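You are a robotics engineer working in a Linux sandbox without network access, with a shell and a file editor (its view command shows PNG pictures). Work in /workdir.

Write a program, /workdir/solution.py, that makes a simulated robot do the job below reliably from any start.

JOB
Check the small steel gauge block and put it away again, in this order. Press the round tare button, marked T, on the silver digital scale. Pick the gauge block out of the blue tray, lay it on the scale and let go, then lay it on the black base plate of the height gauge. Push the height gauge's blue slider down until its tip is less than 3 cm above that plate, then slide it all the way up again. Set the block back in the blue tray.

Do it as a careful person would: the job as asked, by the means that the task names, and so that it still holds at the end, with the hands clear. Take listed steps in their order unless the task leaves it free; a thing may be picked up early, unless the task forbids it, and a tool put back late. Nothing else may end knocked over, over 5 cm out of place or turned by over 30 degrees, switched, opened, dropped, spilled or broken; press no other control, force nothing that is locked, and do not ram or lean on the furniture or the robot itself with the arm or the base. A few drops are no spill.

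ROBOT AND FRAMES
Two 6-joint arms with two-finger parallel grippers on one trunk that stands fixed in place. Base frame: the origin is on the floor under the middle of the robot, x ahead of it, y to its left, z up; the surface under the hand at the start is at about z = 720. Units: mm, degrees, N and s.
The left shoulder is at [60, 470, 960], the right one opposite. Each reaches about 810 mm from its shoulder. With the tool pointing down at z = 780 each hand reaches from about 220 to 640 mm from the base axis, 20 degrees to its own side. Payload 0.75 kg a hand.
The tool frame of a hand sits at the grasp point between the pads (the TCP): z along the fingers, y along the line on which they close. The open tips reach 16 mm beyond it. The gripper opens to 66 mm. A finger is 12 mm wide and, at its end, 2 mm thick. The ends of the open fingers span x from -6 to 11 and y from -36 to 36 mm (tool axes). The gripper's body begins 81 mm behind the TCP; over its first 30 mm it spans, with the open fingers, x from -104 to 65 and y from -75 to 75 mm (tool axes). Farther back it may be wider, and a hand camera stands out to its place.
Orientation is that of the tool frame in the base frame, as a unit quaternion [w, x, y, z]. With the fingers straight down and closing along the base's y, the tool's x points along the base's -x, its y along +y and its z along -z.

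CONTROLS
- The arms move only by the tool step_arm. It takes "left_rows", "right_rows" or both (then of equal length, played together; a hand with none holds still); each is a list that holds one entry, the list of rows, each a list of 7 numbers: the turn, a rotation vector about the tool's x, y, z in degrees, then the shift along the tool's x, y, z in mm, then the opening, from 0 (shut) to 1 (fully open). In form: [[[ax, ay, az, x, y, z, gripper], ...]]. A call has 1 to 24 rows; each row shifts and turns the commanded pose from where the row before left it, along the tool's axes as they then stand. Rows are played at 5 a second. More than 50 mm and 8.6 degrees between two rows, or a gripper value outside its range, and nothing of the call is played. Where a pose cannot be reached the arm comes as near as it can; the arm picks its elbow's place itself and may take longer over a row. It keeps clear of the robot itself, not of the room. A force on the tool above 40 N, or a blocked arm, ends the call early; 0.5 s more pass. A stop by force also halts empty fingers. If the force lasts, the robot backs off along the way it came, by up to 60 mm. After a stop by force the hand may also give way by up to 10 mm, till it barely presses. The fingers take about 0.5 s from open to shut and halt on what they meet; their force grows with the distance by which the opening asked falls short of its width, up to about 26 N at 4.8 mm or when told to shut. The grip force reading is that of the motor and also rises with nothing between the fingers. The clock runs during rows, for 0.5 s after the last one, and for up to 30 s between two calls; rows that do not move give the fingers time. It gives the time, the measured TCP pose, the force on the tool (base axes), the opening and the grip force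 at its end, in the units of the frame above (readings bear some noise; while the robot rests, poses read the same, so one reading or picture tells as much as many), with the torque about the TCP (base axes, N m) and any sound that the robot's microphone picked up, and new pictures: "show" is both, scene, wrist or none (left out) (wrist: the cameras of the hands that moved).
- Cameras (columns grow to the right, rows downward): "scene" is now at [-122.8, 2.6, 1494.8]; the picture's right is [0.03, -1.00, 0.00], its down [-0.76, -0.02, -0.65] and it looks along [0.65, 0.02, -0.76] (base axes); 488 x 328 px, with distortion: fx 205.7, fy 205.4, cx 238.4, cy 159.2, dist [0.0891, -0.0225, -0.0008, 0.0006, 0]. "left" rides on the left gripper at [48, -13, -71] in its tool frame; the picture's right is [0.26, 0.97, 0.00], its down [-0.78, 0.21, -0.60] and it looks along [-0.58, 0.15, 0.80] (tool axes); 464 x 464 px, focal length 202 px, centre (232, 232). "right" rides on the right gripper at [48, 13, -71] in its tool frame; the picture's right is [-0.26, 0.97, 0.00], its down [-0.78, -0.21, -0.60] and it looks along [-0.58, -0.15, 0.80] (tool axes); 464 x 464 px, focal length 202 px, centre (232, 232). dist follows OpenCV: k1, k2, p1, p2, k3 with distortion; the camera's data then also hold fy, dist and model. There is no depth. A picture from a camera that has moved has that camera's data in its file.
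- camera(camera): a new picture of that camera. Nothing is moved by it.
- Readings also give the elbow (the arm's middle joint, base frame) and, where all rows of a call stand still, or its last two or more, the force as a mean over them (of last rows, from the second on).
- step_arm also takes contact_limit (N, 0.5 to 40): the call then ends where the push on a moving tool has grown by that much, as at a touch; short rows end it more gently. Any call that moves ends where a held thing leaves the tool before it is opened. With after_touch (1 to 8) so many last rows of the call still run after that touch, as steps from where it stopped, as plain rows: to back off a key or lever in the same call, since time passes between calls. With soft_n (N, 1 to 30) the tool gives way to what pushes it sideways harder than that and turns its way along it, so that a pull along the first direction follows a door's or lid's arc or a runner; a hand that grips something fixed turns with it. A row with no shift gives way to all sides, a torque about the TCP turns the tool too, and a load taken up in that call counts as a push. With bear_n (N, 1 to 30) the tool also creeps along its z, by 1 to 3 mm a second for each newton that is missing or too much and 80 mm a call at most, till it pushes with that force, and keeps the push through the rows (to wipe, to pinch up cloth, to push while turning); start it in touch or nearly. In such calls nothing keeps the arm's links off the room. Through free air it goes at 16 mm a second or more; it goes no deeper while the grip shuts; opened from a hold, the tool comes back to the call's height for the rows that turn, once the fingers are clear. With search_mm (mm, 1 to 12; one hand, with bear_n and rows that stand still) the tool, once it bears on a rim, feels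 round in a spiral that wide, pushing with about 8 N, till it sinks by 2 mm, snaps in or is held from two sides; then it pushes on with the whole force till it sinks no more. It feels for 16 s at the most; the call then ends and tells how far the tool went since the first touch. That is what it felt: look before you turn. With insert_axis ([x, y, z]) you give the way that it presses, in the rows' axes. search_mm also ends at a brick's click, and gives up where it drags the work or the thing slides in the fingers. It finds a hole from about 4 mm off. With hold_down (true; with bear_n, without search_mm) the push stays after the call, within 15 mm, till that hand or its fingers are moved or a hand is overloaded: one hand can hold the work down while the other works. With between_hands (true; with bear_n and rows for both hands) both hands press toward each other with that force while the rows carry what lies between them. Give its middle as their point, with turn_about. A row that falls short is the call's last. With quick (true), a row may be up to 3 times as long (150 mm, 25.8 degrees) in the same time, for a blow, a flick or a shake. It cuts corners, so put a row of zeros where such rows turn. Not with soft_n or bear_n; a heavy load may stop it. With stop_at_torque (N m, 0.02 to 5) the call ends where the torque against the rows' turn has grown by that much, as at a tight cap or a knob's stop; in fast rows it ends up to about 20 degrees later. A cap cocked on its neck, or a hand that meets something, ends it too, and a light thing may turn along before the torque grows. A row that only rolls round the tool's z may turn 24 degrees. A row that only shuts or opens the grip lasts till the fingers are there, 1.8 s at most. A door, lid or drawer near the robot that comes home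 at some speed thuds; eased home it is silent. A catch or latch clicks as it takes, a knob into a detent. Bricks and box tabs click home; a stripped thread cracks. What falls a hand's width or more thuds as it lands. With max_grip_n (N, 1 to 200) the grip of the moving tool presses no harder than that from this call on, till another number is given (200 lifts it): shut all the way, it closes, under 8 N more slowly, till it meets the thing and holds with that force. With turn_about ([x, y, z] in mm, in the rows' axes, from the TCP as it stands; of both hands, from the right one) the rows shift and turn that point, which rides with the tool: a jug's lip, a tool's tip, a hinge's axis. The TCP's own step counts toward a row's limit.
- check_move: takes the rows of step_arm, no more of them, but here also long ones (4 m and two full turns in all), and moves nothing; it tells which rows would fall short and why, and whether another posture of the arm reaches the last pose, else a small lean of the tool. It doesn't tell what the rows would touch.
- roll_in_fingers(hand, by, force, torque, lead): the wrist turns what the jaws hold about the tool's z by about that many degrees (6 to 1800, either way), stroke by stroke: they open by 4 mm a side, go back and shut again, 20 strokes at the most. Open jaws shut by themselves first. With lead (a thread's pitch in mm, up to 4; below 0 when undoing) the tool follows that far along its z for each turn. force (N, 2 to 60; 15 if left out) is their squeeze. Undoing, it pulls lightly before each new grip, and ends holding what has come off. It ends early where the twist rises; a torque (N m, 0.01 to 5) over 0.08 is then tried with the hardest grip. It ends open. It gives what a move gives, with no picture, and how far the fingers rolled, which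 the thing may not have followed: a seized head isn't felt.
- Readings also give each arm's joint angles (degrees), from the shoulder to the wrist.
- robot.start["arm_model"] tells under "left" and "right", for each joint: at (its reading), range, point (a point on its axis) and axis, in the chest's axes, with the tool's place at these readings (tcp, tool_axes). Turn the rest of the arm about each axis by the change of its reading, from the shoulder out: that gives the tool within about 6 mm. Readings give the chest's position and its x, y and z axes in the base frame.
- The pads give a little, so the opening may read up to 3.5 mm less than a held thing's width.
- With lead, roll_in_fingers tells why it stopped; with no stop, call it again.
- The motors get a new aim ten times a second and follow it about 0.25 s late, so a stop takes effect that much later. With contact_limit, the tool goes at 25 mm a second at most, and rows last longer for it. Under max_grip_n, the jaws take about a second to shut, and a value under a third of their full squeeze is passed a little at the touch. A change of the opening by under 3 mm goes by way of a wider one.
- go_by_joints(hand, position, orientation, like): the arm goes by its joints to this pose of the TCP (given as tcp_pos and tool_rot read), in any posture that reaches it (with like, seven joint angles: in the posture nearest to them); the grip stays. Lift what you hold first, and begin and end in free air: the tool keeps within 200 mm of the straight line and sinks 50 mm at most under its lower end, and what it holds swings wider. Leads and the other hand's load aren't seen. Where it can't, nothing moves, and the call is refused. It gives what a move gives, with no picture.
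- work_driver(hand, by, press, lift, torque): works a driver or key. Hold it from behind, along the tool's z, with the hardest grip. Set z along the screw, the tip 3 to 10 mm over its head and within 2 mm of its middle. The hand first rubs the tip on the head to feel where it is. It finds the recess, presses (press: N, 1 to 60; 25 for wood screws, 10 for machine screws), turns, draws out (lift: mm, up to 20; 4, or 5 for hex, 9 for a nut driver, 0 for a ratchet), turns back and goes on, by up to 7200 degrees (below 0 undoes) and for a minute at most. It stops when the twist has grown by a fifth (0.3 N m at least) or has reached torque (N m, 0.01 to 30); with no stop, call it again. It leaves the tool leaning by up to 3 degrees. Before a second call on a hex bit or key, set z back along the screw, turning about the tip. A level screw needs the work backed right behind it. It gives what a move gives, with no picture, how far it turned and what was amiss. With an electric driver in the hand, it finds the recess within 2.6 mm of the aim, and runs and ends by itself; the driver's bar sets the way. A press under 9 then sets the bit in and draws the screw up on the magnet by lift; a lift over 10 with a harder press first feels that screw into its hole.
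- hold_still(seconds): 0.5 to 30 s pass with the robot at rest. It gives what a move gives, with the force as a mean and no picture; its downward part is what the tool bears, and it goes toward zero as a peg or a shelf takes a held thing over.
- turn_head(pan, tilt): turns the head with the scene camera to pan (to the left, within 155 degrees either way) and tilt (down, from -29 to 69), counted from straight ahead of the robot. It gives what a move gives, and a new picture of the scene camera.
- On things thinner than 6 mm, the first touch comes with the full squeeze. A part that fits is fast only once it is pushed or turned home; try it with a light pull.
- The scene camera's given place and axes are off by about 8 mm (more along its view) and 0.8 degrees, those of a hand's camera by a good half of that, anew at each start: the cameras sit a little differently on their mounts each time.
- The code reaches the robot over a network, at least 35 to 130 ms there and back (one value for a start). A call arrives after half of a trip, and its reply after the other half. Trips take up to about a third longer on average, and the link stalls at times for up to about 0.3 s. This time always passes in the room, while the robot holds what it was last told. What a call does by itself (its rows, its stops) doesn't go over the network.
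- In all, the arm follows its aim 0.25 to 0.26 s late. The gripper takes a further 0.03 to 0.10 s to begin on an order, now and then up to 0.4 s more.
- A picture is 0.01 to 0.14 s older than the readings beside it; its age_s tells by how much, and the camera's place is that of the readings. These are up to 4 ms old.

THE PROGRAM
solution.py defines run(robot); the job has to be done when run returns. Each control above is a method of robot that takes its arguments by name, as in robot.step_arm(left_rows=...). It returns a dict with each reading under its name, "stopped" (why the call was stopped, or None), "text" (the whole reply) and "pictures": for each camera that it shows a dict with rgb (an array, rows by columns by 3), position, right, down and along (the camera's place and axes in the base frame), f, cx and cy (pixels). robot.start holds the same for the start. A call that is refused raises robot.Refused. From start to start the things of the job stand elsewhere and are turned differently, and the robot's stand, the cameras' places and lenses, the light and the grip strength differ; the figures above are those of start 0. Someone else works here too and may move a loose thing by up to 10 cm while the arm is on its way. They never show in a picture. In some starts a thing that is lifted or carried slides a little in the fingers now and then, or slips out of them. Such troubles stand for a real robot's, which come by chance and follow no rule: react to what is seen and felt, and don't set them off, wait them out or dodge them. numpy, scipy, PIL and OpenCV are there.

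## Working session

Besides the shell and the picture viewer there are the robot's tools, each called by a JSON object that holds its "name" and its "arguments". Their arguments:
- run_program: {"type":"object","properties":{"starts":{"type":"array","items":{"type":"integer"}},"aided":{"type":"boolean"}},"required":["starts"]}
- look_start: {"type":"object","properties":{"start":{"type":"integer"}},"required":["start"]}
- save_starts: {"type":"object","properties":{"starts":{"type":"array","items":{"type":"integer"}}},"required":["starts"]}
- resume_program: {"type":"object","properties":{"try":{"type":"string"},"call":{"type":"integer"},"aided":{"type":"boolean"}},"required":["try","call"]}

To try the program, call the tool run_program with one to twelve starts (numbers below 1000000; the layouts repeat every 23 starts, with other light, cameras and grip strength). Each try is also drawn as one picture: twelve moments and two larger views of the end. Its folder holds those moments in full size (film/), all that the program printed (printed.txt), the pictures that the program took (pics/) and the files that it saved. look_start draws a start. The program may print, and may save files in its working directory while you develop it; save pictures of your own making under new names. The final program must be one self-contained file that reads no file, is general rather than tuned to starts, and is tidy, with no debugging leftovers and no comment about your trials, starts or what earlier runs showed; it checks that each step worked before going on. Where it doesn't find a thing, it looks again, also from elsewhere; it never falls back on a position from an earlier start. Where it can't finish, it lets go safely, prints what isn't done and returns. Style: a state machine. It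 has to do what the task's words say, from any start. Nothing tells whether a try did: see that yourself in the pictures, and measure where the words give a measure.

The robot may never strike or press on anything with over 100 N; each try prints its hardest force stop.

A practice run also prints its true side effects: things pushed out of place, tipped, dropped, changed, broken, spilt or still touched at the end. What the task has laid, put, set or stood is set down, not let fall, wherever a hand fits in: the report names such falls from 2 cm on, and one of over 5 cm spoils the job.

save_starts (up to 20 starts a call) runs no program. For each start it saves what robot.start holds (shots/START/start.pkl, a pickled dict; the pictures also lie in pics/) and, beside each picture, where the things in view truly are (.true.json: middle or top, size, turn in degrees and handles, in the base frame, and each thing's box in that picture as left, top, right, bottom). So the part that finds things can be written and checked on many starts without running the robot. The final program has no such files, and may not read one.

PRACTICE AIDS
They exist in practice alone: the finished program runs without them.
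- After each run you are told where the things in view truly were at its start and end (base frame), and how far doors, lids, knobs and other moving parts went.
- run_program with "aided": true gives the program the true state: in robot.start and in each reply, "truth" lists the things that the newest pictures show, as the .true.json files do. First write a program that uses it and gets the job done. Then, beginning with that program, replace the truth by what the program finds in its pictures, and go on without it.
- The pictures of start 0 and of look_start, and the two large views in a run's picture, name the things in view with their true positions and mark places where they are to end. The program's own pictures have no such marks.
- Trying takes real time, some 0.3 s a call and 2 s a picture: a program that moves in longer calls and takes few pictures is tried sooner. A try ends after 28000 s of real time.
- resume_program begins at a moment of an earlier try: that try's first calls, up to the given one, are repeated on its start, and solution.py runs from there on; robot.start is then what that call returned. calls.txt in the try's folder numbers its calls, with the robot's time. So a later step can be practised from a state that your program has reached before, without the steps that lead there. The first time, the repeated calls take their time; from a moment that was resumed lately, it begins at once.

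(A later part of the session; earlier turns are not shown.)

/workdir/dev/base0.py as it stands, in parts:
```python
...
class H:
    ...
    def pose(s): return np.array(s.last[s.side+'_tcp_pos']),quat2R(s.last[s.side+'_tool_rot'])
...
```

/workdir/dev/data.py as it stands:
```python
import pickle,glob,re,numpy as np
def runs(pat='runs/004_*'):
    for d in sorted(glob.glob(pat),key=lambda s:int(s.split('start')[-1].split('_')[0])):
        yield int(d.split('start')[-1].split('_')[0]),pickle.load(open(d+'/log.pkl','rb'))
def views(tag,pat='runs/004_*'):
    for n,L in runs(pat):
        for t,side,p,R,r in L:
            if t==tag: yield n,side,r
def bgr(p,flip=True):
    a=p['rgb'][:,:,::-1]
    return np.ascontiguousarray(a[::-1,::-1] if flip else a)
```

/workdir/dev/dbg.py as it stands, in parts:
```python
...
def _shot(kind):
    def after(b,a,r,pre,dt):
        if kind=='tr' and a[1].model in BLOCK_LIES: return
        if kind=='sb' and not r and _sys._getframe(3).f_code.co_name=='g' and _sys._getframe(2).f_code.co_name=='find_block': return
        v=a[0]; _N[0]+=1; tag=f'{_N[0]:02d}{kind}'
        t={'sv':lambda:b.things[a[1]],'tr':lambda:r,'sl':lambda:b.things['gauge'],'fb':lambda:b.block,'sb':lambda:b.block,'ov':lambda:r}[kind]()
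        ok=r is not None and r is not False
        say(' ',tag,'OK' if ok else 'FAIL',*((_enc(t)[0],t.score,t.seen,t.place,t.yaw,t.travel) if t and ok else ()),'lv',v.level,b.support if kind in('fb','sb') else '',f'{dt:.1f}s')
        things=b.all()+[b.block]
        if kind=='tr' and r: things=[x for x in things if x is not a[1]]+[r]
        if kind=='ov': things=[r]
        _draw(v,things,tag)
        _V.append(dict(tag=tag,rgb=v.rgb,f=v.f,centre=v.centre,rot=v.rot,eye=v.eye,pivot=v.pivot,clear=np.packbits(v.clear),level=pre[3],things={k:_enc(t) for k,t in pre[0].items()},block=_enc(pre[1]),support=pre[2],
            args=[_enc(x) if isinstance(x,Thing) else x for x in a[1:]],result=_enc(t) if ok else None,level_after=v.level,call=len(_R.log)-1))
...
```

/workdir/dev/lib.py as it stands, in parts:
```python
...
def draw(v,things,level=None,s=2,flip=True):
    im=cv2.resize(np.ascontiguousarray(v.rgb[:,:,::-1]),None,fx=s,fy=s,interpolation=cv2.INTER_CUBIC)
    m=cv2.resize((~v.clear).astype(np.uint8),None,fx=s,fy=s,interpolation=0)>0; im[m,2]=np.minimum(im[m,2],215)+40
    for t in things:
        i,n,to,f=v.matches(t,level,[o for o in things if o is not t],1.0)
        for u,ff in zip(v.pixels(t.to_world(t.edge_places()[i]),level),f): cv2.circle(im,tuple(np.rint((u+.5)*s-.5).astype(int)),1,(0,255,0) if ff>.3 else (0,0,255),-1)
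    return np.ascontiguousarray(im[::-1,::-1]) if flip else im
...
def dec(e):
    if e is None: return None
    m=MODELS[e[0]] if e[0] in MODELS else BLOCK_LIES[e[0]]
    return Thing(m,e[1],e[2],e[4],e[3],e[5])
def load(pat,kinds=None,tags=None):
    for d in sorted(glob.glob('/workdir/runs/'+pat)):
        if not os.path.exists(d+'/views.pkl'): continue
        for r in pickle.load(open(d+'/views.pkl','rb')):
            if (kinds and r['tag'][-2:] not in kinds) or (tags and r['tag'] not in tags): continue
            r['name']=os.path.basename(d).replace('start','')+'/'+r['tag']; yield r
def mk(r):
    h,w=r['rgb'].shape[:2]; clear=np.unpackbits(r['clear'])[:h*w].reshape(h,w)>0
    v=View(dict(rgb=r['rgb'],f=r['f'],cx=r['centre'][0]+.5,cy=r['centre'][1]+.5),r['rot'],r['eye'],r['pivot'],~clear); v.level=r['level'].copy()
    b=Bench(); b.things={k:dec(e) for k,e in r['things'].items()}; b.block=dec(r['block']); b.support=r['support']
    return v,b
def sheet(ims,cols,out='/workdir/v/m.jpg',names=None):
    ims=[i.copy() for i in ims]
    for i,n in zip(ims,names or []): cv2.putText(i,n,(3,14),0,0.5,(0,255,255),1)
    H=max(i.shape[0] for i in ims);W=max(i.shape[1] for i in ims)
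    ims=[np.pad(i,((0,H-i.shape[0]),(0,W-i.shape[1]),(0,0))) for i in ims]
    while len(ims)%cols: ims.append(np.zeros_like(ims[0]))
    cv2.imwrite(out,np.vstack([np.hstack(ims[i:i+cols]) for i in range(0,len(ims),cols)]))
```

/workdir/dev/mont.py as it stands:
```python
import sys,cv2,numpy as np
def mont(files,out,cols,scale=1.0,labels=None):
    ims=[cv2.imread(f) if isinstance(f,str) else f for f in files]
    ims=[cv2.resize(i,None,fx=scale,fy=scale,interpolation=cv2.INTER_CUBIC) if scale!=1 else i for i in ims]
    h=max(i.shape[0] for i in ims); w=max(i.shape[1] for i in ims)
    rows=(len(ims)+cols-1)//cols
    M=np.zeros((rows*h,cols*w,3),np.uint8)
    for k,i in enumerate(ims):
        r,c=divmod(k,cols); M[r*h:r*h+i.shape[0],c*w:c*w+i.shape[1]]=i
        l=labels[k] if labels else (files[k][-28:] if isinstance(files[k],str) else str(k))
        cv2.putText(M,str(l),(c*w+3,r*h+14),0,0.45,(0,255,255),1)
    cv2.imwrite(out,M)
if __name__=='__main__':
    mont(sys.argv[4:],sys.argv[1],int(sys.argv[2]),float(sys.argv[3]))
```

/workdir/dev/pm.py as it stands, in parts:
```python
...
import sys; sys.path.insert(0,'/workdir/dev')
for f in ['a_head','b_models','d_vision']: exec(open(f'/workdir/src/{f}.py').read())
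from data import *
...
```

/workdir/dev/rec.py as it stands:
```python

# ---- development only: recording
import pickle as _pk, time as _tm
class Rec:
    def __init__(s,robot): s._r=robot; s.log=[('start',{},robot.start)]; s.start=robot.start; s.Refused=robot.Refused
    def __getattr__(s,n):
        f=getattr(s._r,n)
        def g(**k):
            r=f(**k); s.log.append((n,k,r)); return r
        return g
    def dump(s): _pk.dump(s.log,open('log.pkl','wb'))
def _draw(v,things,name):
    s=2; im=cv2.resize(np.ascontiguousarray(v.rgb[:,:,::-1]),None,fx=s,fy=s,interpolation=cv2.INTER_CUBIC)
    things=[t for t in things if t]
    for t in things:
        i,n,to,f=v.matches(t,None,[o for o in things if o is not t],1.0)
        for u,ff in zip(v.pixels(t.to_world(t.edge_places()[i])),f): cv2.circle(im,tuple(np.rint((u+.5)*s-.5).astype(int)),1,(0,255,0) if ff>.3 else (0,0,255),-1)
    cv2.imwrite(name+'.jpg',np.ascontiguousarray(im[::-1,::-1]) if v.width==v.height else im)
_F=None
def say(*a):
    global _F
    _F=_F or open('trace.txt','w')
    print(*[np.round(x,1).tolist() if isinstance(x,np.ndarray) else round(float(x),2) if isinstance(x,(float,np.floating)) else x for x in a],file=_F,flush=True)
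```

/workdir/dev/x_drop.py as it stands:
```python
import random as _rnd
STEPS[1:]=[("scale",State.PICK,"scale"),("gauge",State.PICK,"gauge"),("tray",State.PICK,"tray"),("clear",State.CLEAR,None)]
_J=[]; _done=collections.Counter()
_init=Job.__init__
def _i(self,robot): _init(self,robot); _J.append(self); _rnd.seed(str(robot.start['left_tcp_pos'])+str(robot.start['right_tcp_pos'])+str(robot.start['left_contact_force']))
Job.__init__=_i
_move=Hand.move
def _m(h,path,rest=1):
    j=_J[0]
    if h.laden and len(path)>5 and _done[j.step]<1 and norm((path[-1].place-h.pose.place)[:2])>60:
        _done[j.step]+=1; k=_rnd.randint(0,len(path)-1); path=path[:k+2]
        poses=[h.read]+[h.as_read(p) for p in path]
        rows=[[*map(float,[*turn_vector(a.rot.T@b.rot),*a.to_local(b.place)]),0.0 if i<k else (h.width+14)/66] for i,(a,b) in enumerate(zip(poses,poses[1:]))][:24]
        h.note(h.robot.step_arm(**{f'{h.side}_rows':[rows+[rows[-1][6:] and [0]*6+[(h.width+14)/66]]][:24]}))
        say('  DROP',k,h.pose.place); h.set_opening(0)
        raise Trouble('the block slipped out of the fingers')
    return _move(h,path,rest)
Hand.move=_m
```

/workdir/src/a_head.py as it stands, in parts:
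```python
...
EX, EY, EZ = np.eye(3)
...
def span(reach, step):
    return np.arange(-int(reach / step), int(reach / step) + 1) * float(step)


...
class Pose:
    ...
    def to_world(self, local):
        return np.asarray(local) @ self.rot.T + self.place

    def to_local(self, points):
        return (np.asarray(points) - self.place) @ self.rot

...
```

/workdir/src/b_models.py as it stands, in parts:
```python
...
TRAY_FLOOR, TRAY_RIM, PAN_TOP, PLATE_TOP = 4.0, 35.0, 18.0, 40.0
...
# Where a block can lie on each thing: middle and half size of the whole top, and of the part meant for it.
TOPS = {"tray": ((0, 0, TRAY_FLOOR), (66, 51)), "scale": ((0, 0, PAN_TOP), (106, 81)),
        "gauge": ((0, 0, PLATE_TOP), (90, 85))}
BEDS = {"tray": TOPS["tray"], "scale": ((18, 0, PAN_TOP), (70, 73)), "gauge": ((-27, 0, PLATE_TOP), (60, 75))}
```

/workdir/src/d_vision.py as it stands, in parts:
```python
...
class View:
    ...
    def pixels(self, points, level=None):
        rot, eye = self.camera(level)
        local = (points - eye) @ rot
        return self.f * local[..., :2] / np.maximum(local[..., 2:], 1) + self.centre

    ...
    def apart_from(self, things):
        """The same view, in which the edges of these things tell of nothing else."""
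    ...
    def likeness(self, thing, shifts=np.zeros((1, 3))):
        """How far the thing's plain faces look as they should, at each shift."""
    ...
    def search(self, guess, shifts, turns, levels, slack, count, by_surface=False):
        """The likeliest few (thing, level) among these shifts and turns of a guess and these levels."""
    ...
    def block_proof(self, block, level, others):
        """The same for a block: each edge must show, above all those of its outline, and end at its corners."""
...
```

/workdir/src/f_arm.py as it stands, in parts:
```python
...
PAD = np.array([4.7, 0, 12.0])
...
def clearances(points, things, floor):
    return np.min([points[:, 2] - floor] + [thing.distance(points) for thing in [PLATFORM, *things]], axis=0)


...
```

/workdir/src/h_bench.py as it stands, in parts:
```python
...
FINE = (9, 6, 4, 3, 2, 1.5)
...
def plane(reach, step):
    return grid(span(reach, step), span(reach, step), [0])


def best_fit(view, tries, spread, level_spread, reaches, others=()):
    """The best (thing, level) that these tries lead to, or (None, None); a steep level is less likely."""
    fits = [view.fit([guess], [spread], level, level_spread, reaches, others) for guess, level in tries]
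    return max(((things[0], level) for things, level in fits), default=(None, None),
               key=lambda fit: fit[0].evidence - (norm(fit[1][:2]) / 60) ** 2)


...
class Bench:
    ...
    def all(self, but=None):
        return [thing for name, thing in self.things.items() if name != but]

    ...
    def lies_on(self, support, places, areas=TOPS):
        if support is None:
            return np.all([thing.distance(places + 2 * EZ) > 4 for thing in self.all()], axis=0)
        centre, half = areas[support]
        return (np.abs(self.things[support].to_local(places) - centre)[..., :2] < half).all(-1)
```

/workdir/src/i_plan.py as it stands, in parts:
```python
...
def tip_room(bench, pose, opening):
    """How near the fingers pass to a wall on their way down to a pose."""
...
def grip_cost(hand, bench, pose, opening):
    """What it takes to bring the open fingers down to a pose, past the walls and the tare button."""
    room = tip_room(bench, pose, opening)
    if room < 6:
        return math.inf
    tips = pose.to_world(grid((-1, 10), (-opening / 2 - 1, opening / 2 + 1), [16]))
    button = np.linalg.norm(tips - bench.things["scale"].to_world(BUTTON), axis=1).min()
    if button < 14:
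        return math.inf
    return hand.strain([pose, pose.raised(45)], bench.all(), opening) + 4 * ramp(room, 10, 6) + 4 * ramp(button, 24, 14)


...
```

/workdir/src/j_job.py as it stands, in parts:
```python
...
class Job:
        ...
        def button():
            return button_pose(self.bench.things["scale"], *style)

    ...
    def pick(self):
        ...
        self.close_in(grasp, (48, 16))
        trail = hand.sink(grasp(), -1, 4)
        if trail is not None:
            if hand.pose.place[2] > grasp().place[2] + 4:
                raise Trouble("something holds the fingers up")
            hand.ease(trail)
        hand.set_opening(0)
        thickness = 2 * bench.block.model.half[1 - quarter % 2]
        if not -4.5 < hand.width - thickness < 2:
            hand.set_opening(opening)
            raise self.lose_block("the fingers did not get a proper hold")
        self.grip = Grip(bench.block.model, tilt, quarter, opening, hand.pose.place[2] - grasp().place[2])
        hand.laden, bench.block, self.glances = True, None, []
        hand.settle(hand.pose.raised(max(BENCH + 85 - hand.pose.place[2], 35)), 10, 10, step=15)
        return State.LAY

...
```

```bash
cd /workdir; sed -i 's/ok=r is not None and r is not False/ok=bool(r) if isinstance(r,(bool,np.bool_)) else r is not None/' dev/dbg.py; R=runs/021_start49; python - <<'EOF'
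import sys; sys.path.insert(0,'dev')
from lib import *
ims=[];names=[]
for r in load('021_start49',tags='16fb 18fb 23sb 25fb 30sb 32fb 39fb 46fb'.split()):
    v,b=mk(r); k=b.block or dec(r['result']); 
    im=draw(v,[k],s=4,flip=False); raw=cv2.resize(np.ascontiguousarray(v.rgb[:,:,::-1]),None,fx=4,fy=4,interpolation=cv2.INTER_CUBIC); u=(v.pixels(k.place)*4).astype(int)
    for x in (raw,im): ims.append(np.ascontiguousarray(np.pad(x,((200,200),(200,200),(0,0)))[u[1]:u[1]+400,u[0]:u[0]+400][::-1,::-1])); names.append(r['name'])
    rest=v.apart_from(b.all())
    tries = rest.search(k, plane(14, 2), span(8, 4), [rest.level], 2, 4) + [(k, rest.level)]
    f,lv=best_fit(rest, tries, (8, 8, 5, 0), (0.7, 0.7, 4), FINE[2:], b.all())
    print(r['name'],round(f.score,2),round(f.evidence,2),round(f.seen,2),rest.likeness(f).round(2),b.lies_on('scale',f.place),b.things['scale'].to_local(f.place).round(),round(rest.block_proof(f,lv,b.all()),2),round(f.yaw-k.yaw))
sheet(ims,4,names=names)
EOF
```

```text
021_49/16fb 0.43 0.12 0.43 [1.] True [-54.  73.  18.] 0.18 -1
021_49/18fb 0.44 0.17 0.63 [1.] True [-52.  75.  18.] 0.21 0
021_49/23sb 0.62 0.31 0.68 [1.] False [-57.  83.  18.] 0.42 2
021_49/25fb 0.54 0.11 0.27 [1.] False [-58.  82.  18.] 0.21 10
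021_49/30sb 0.59 0.26 0.62 [1.] False [-57.  82.  18.] 0.42 4
021_49/32fb 0.44 0.13 0.46 [1.] False [-58.  82.  18.] 0.24 -4
021_49/39fb 0.45 0.15 0.53 [1.] False [-58.  82.  18.] 0.27 -2
021_49/46fb 0.45 0.12 0.41 [1.] False [-58.  82.  18.] 0.26 4
```

View /workdir/v/m.jpg

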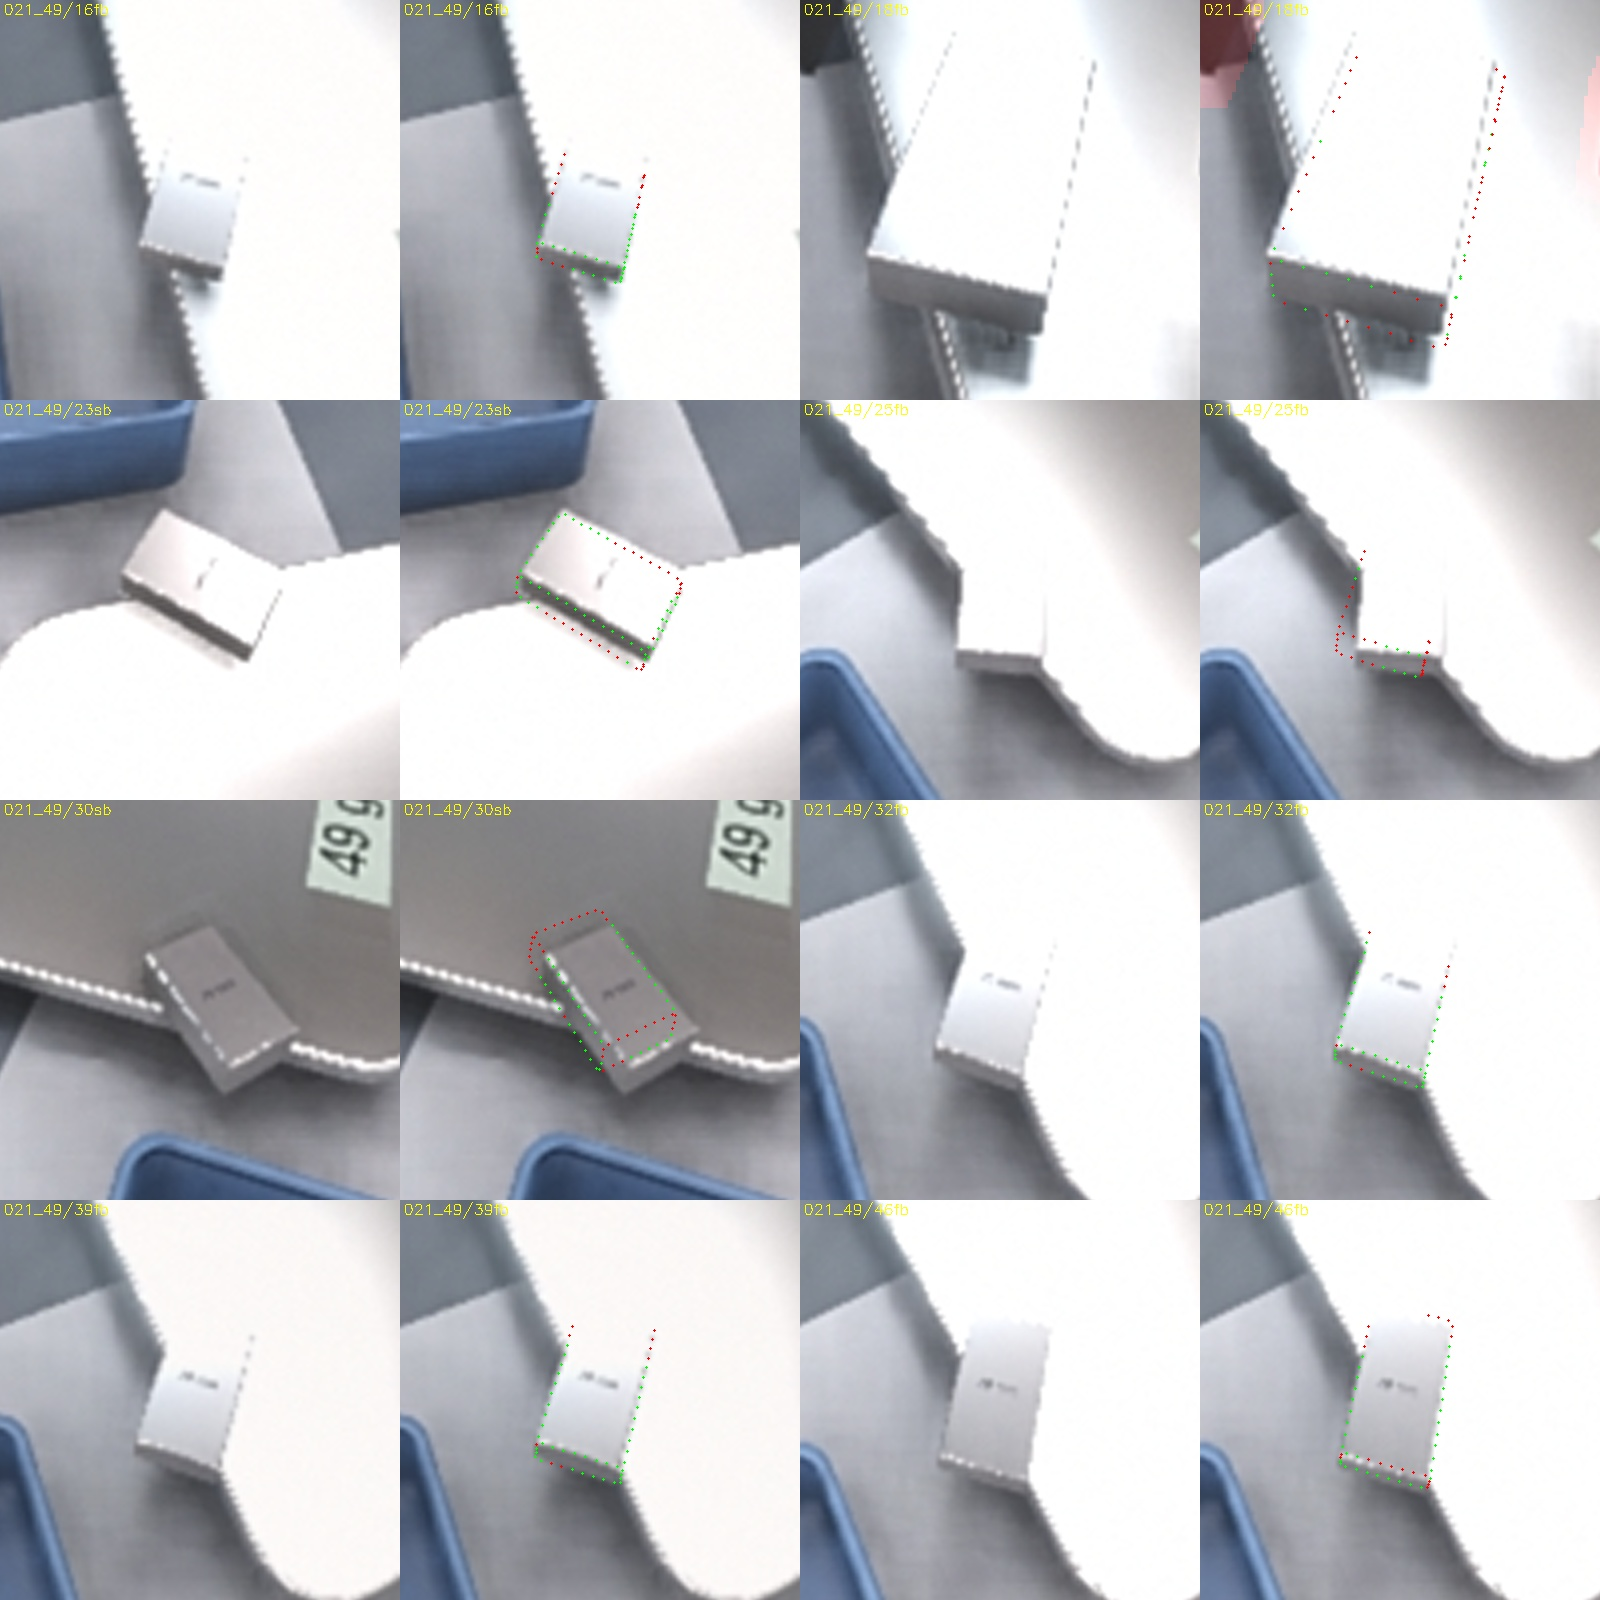

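```bash
cd /workdir; cat > /tmp/e.py <<'EOF'
import sys; sys.path.insert(0,'dev'); from ed import *
sub('b_models','''TOPS = {"tray": ((0, 0, TRAY_FLOOR), (66, 51)), "scale": ((0, 0, PAN_TOP), (106, 81)),
        "gauge": ((0, 0, PLATE_TOP), (90, 85))}''','''TOPS = {"tray": ((0, 0, TRAY_FLOOR), (70, 55)), "scale": ((0, 0, PAN_TOP), (115, 90)),
        "gauge": ((0, 0, PLATE_TOP), (95, 90))}''')
sub('i_plan','''    """What it takes to bring the open fingers down to a pose, past the walls and the tare button."""
    room = tip_room(bench, pose, opening)
    if room < 6:
''','''    """What it takes to bring the open fingers down to a pose, with no wall at or between them, nor the button."""
    room = tip_room(bench, pose, opening)
    between = pose.to_world(PAD + np.outer(span(opening / 2, 2), EY))
    if room < 6 or clearances(between, bench.all(), 0).min() < 2:
''')
sub('j_job','hand.width - thickness < 2:','hand.width - thickness < 0.7:')
EOF
python /tmp/e.py; python dev/sum.py 021 | cut -c1-600; R=runs/021_start53; n=$(grep -n "arm was stopped" $R/trace.txt | head -1 | cut -d: -f1); sed -n "$((n-22)),$((n+22))p" $R/trace.txt | cut -c1-170
```

```text
  carry 3.64 right 30 1 59.0
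   #145 r 326.5 1 [411.9, 48.6, 916.1] miss [-0.1, -0.6, 21.1] F [-12.9, -18.9, -1.8] w 66.3 0.0 j 37.2
   #146 r 327.4 1 [411.5, 49.2, 895.6] miss [-0.5, 0.0, 0.6] F [-12.7, -19.0, -0.1] w 66.3 0.0 j 39.8
   #147 r 328.2 0 [411.6, 49.3, 895.7] miss  F [-12.4, -19.1, -1.1] w 66.3 0.1 j 39.8
  45sv OK gauge 0.65 0.65 [490.2, 154.4, 720.0] 2.4 1.81 lv [0.7, 2.5, 3.7]  1.4s
  46fb OK 0 0.8 0.63 [449.0, 104.8, 760.0] -33.47 0.0 lv [0.5, 2.6, 2.3] gauge 0.7s
   #148 r 331.9 4 [450.9, 103.3, 829.1] miss [3.0, 0.1, -1.3] F [-18.2, -28.7, 1.4] w 59.1 0.0 j 63.0
   #149 r 332.9 1 [449.0, 104.8, 828.9] miss [1.1, 1.6, -1.5] F [3.2, 4.4, 2.0] w 59.1 0.0 j 63.1
   #150 r 333.6 0 [448.9, 104.8, 828.7] miss  F [3.2, 4.0, 1.7] w 59.1 0.1 j 63.1
  47fb OK 0 0.78 0.63 [452.2, 103.7, 760.0] -33.62 0.0 lv [0.4, 2.7, 2.4] gauge 1.8s
   #151 r 336.7 2 [449.6, 104.1, 805.4] miss [-1.5, 2.0, 6.9] F [4.0, 6.0, 5.4] w 59.1 0.0 j 64.4
   #152 r 337.8 1 [450.5, 101.5, 796.7] miss [-0.6, -0.6, -1.8] F [-6.2, -8.1, 4.3] w 59.1 0.0 j 64.7
   #153 r 338.5 0 [450.1, 101.3, 795.3] miss  F [-6.1, -6.7, 3.4] w 59.1 0.1 j 64.9
  48fb OK 0 0.71 0.63 [451.9, 103.1, 760.0] -33.47 0.0 lv [0.2, 2.8, 1.7] gauge 0.7s
   #154 r 340.3 1 [449.7, 99.4, 785.5] miss [-1.1, -2.1, -3.1] F [-17.6, -25.7, 5.2] w 59.1 0.1 j 65.7
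   #155 r 341.2 1 [452.8, 103.0, 786.6] miss [2.0, 1.5, 3.6] F [-2.8, -5.4, 5.6] w 59.1 0.1 j 65.8
   #156 r 342.2 1 [452.6, 101.6, 784.5] miss [1.8, 0.1, 0.4] F [5.6, 7.9, 3.2] w 59.1 0.1 j 65.9
   #157 r 343.2 1 [449.7, 99.9, 779.6] miss [-1.1, -1.6, -2.4] F [-18.9, -28.5, 3.9] w 59.1 0.1 j 66.1
  sink None miss [-1.1, -1.6, -2.8]
   #158 r 344.7 0 [450.1, 100.2, 779.9] miss  F [-13.3, -19.1, 4.9] w 33.9 33.2 j 66.1
   #159 r 346.2 3 [446.1, 94.6, 784.1] miss [-4.0, -5.6, -30.8] F [12.6, 19.4, -8.8] w 33.9 32.1 j 65.4
   #160 r 347.9 3 [448.5, 100.3, 814.8] miss [-1.6, 0.1, -0.1] F [-12.9, -20.3, -0.1] w 33.9 32.9 j 62.6 stopped in row 4 (right hand): the force on the tool passed its l
!! the right arm was stopped: stopped in row 4 (right hand): the force on the tool passed its limit at 40 N (the readings are from after the stop); the commanded pose is 
== recover 3 call 160
== lay 3 call 160
  DROP 7 [295.0, -18.8, 851.0]
   #162 r 352.1 0 [294.3, -18.7, 851.2] miss  F [6.9, 9.7, -7.3] w 0.0 25.1 j 25.3
!! the block slipped out of the fingers
== recover 3 call 162
== pick 3 call 162
== seek_block 3 call 162
   #163 r 355.7 14 [325.5, -474.5, 1120.9] miss [-4.5, -4.5, 0.9] F [-11.0, 1.0, -11.2] w 0.0 24.7 j -19.1
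  49ch [294.3, -16.9, 720.0] -> [334.3, 73.1, 735.0] [269.3, 43.1, 735.0] [359.3, 3.1, 735.0]
   #165 r 360.9 14 [329.7, 54.4, 879.0] miss [3.0, -5.6, -5.5] F [-12.6, -27.0, -2.4] w 0.0 24.3 j 48.7
   #166 r 362.6 0 [329.9, 54.9, 879.1] miss  F [-5.3, -10.3, 0.4] w 66.0 0.0 j 48.8
   #167 r 363.4 0 [329.9, 54.9, 879.1] miss  F [-4.4, -9.2, 1.1] w 66.0 0.1 j 48.9
  50sv OK tray 0.67 0.44 [303.1, 50.3, 720.0] 2.69 0.0 lv [0.6, 1.9, 4.4]  3.5s
  51sb OK 0 0.64 0.63 [350.1, 78.2, 724.0] 131.29 0.0 lv [0.6, 1.9, 4.4] tray 6.3s
  carry inf None None None None
== drag 3 call 167
  plan_drag right 60.0 20 [-21.5, -23.7, 0.0] 11.0s
   #168 r 385.9 2 [326.0, 41.3, 853.0] miss [-3.2, -0.7, -20.2] F [11.9, 21.1, -3.7] w 66.0 0.0 j 39.5
   #169 r 386.8 1 [330.0, 42.2, 873.7] miss [0.8, 0.2, 0.5] F [11.3, 21.8, -3.6] w 66.0 0.0 j 37.2
   #170 r 387.6 0 [330.0, 42.1, 873.8] miss  F [10.4, 21.0, -2.4] w 66.0 0.1 j 37.2
  52sv OK tray 0.66 0.39 [301.0, 51.2, 720.0] 3.12 0.0 lv [0.3, 2.8, 6.9]  2.1sTraceback (most recent call last):
  File "/workdir/dev/sum.py", line 14, in <module>
    elif len(sys.argv)>2 or float(m[5])<0.5 or (m[4] in '12'): out.append(f'{m[1]}{m[2]}{"" if m[4] not in "12" else "L"+m[4]}{m[5][1:4]}')
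                            ~~~~~^^^^^^
ValueError: could not convert string to float: '[-2.9,'
```

```bash
cd /workdir; sed -i 's/            elif len(sys.argv)>2 or float(m\[5\])<0.5/            elif m[4]=="lv": pass\n            elif len(sys.argv)>2 or float(m[5])<(0.3 if m[2]=="sb" else 0.45)/' dev/sum.py; python dev/sum.py 021 | cut -c1-520; cat src/*.py dev/rec.py dev/dbg.py dev/x_drop.py > solution.py; python -c "exec(open('solution.py').read())"
```

```text
021_start16 586s |find 03ov.42 04ov.44 |pick |seek s-1n |lay !!the block slipped out of the fingers!! |pick |seek 15sb.29 |drag s+1 |pick s-1n |lay s+2 |check |pick s-0n |lay !!the block slipped out of the fingers!! |pick |seek 37sbL1.34 39sbL1.42 |drag 41fbL1.56 42fbL1.55 s+4 45fb.44 |pick s+1n |lay s+3 |check |pick s-1n |lay !!the block slipped out of the fingers!! |pick |seek |drag s-0 |pick s-2n |lay 71tr.43 s+2 |check |clear
021_start21 513s |find |pick |seek s+1n |lay !!the block slipped out of the fingers!! |pick |seek s-1n |lay s+0 |check |pick s-0n |lay !!the block slipped out of the fingers!! |pick |seek 31sbL1.18 33sbL1.0 34sv.43 35sb.28 |drag s+3 |pick s+0n |lay s+2 |check |pick s+1n |lay !!the block slipped out of the fingers!! |pick |seek s-0n |lay s-0 |check |clear
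021_start47 936s |find |pick |seek s-1n |lay !!the block slipped out of the fingers!! |pick |seek s-0n |lay s+3 |check |pick s-0n F34 |lay !!the block slipped out of the fingers!! |pick |seek s-0n |lay s+3 |check |pick s+1n |lay !!the block slipped out of the fingers!! |pick |seek s-0n !!the fingers did not get a proper hold!! |pick |seek s-1n |lay 54svX 55svX 56ov.17 57ov.16 58ov.14 59ov.2 60ov.12 61ov.01 !!the tray did not show!! |lay 62svX 63svX 64ov.15 65ov.17 66ov.15 67ov.21 68ov.12 69ov.01 !!the tray did not 
021_start49 901s |find |pick |seek s+0n |lay !!the block slipped out of the fingers!! |pick |seek 16fb.43 18fb.44 s-0n !!the block slipped out of the fingers!! |pick |seek 21sb.25 25fb.0 !!the block was not where it had been!! |pick |seek 28sb.16 32fb.0 !!the block was not where it had been!! |pick |seek 39fb.0 !!the block was not where it had been!! |pick |seek 42sb.17 44sb.24 46fb.0 !!the block was not where it had been!! |pick |seek 49sb.26 51sb.0 55sb.17 57sb.0 !!the block did not show!! !!the block did not sho
021_start51 376s |find |pick |seek s-1n |lay !!the block slipped out of the fingers!! |pick |seek s-0n |lay s-1 |check |pick s-0n |lay !!the block slipped out of the fingers!! |pick |seek s-1n |lay 33tr.41 s+10 |check |pick s+0n |lay !!the block slipped out of the fingers!! |pick |seek 43sb.19 45sb.0 s-1n |lay 53tr.44 s+2 |check |clear
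021_start52 468s |find |pick |seek s-1n |lay !!the block slipped out of the fingers!! |pick |seek 12sbL1.47 14fbL1.59 15fbL1.7 16fbL1.62 s+1n |lay s-2 |check 20fbL1.61 |pick 22fbL1.68 23fbL1.61 24fbL1.67 s+0n !!the block slipped out of the fingers!! |pick |seek s-0n |lay !!the block slipped out of the fingers!! |pick |seek 38sb.27 s+0n |lay s+3 |check |pick s-3n |lay !!the block slipped out of the fingers!! |pick |seek s-3n |lay s+2 |check |clear
021_start53 485s |find 03ov.44 |pick |seek s-1n |lay !!the block slipped out of the fingers!! |pick |seek |drag s+2 |pick s-0n |lay s-0 |check |pick s-1n |lay !!the block slipped out of the fingers!! |pick |seek 32sb.15 34sb.0 s-2n |lay s+2 |check |pick F34 F34 s-3n !!the right arm was stopped: stopped in row 4 (ri!! |lay !!the block slipped out of the fingers!! |pick |seek |drag s+1 |pick s+1n |lay s+1 |check |clear
021_start56 490s |find |pick |seek s+0n |lay !!the block slipped out of the fingers!! |pick |seek 13svX 14sb.27 15svX 16sb.27 s-1n |lay s+0 |check |pick s-1n |lay !!the block slipped out of the fingers!! |pick |seek 35sbL2.54 37fbL2.48 38fbL2.56 39fbL2.56 s-1n |lay s-1 |check 43fbL2.58 |pick 45fbL2.57 46fbL2.63 47fbL2.63 s+1n |lay !!the block slipped out of the fingers!! |pick |seek |drag s-0 |pick s-1n |lay 61trX s+3 |check |clear
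```

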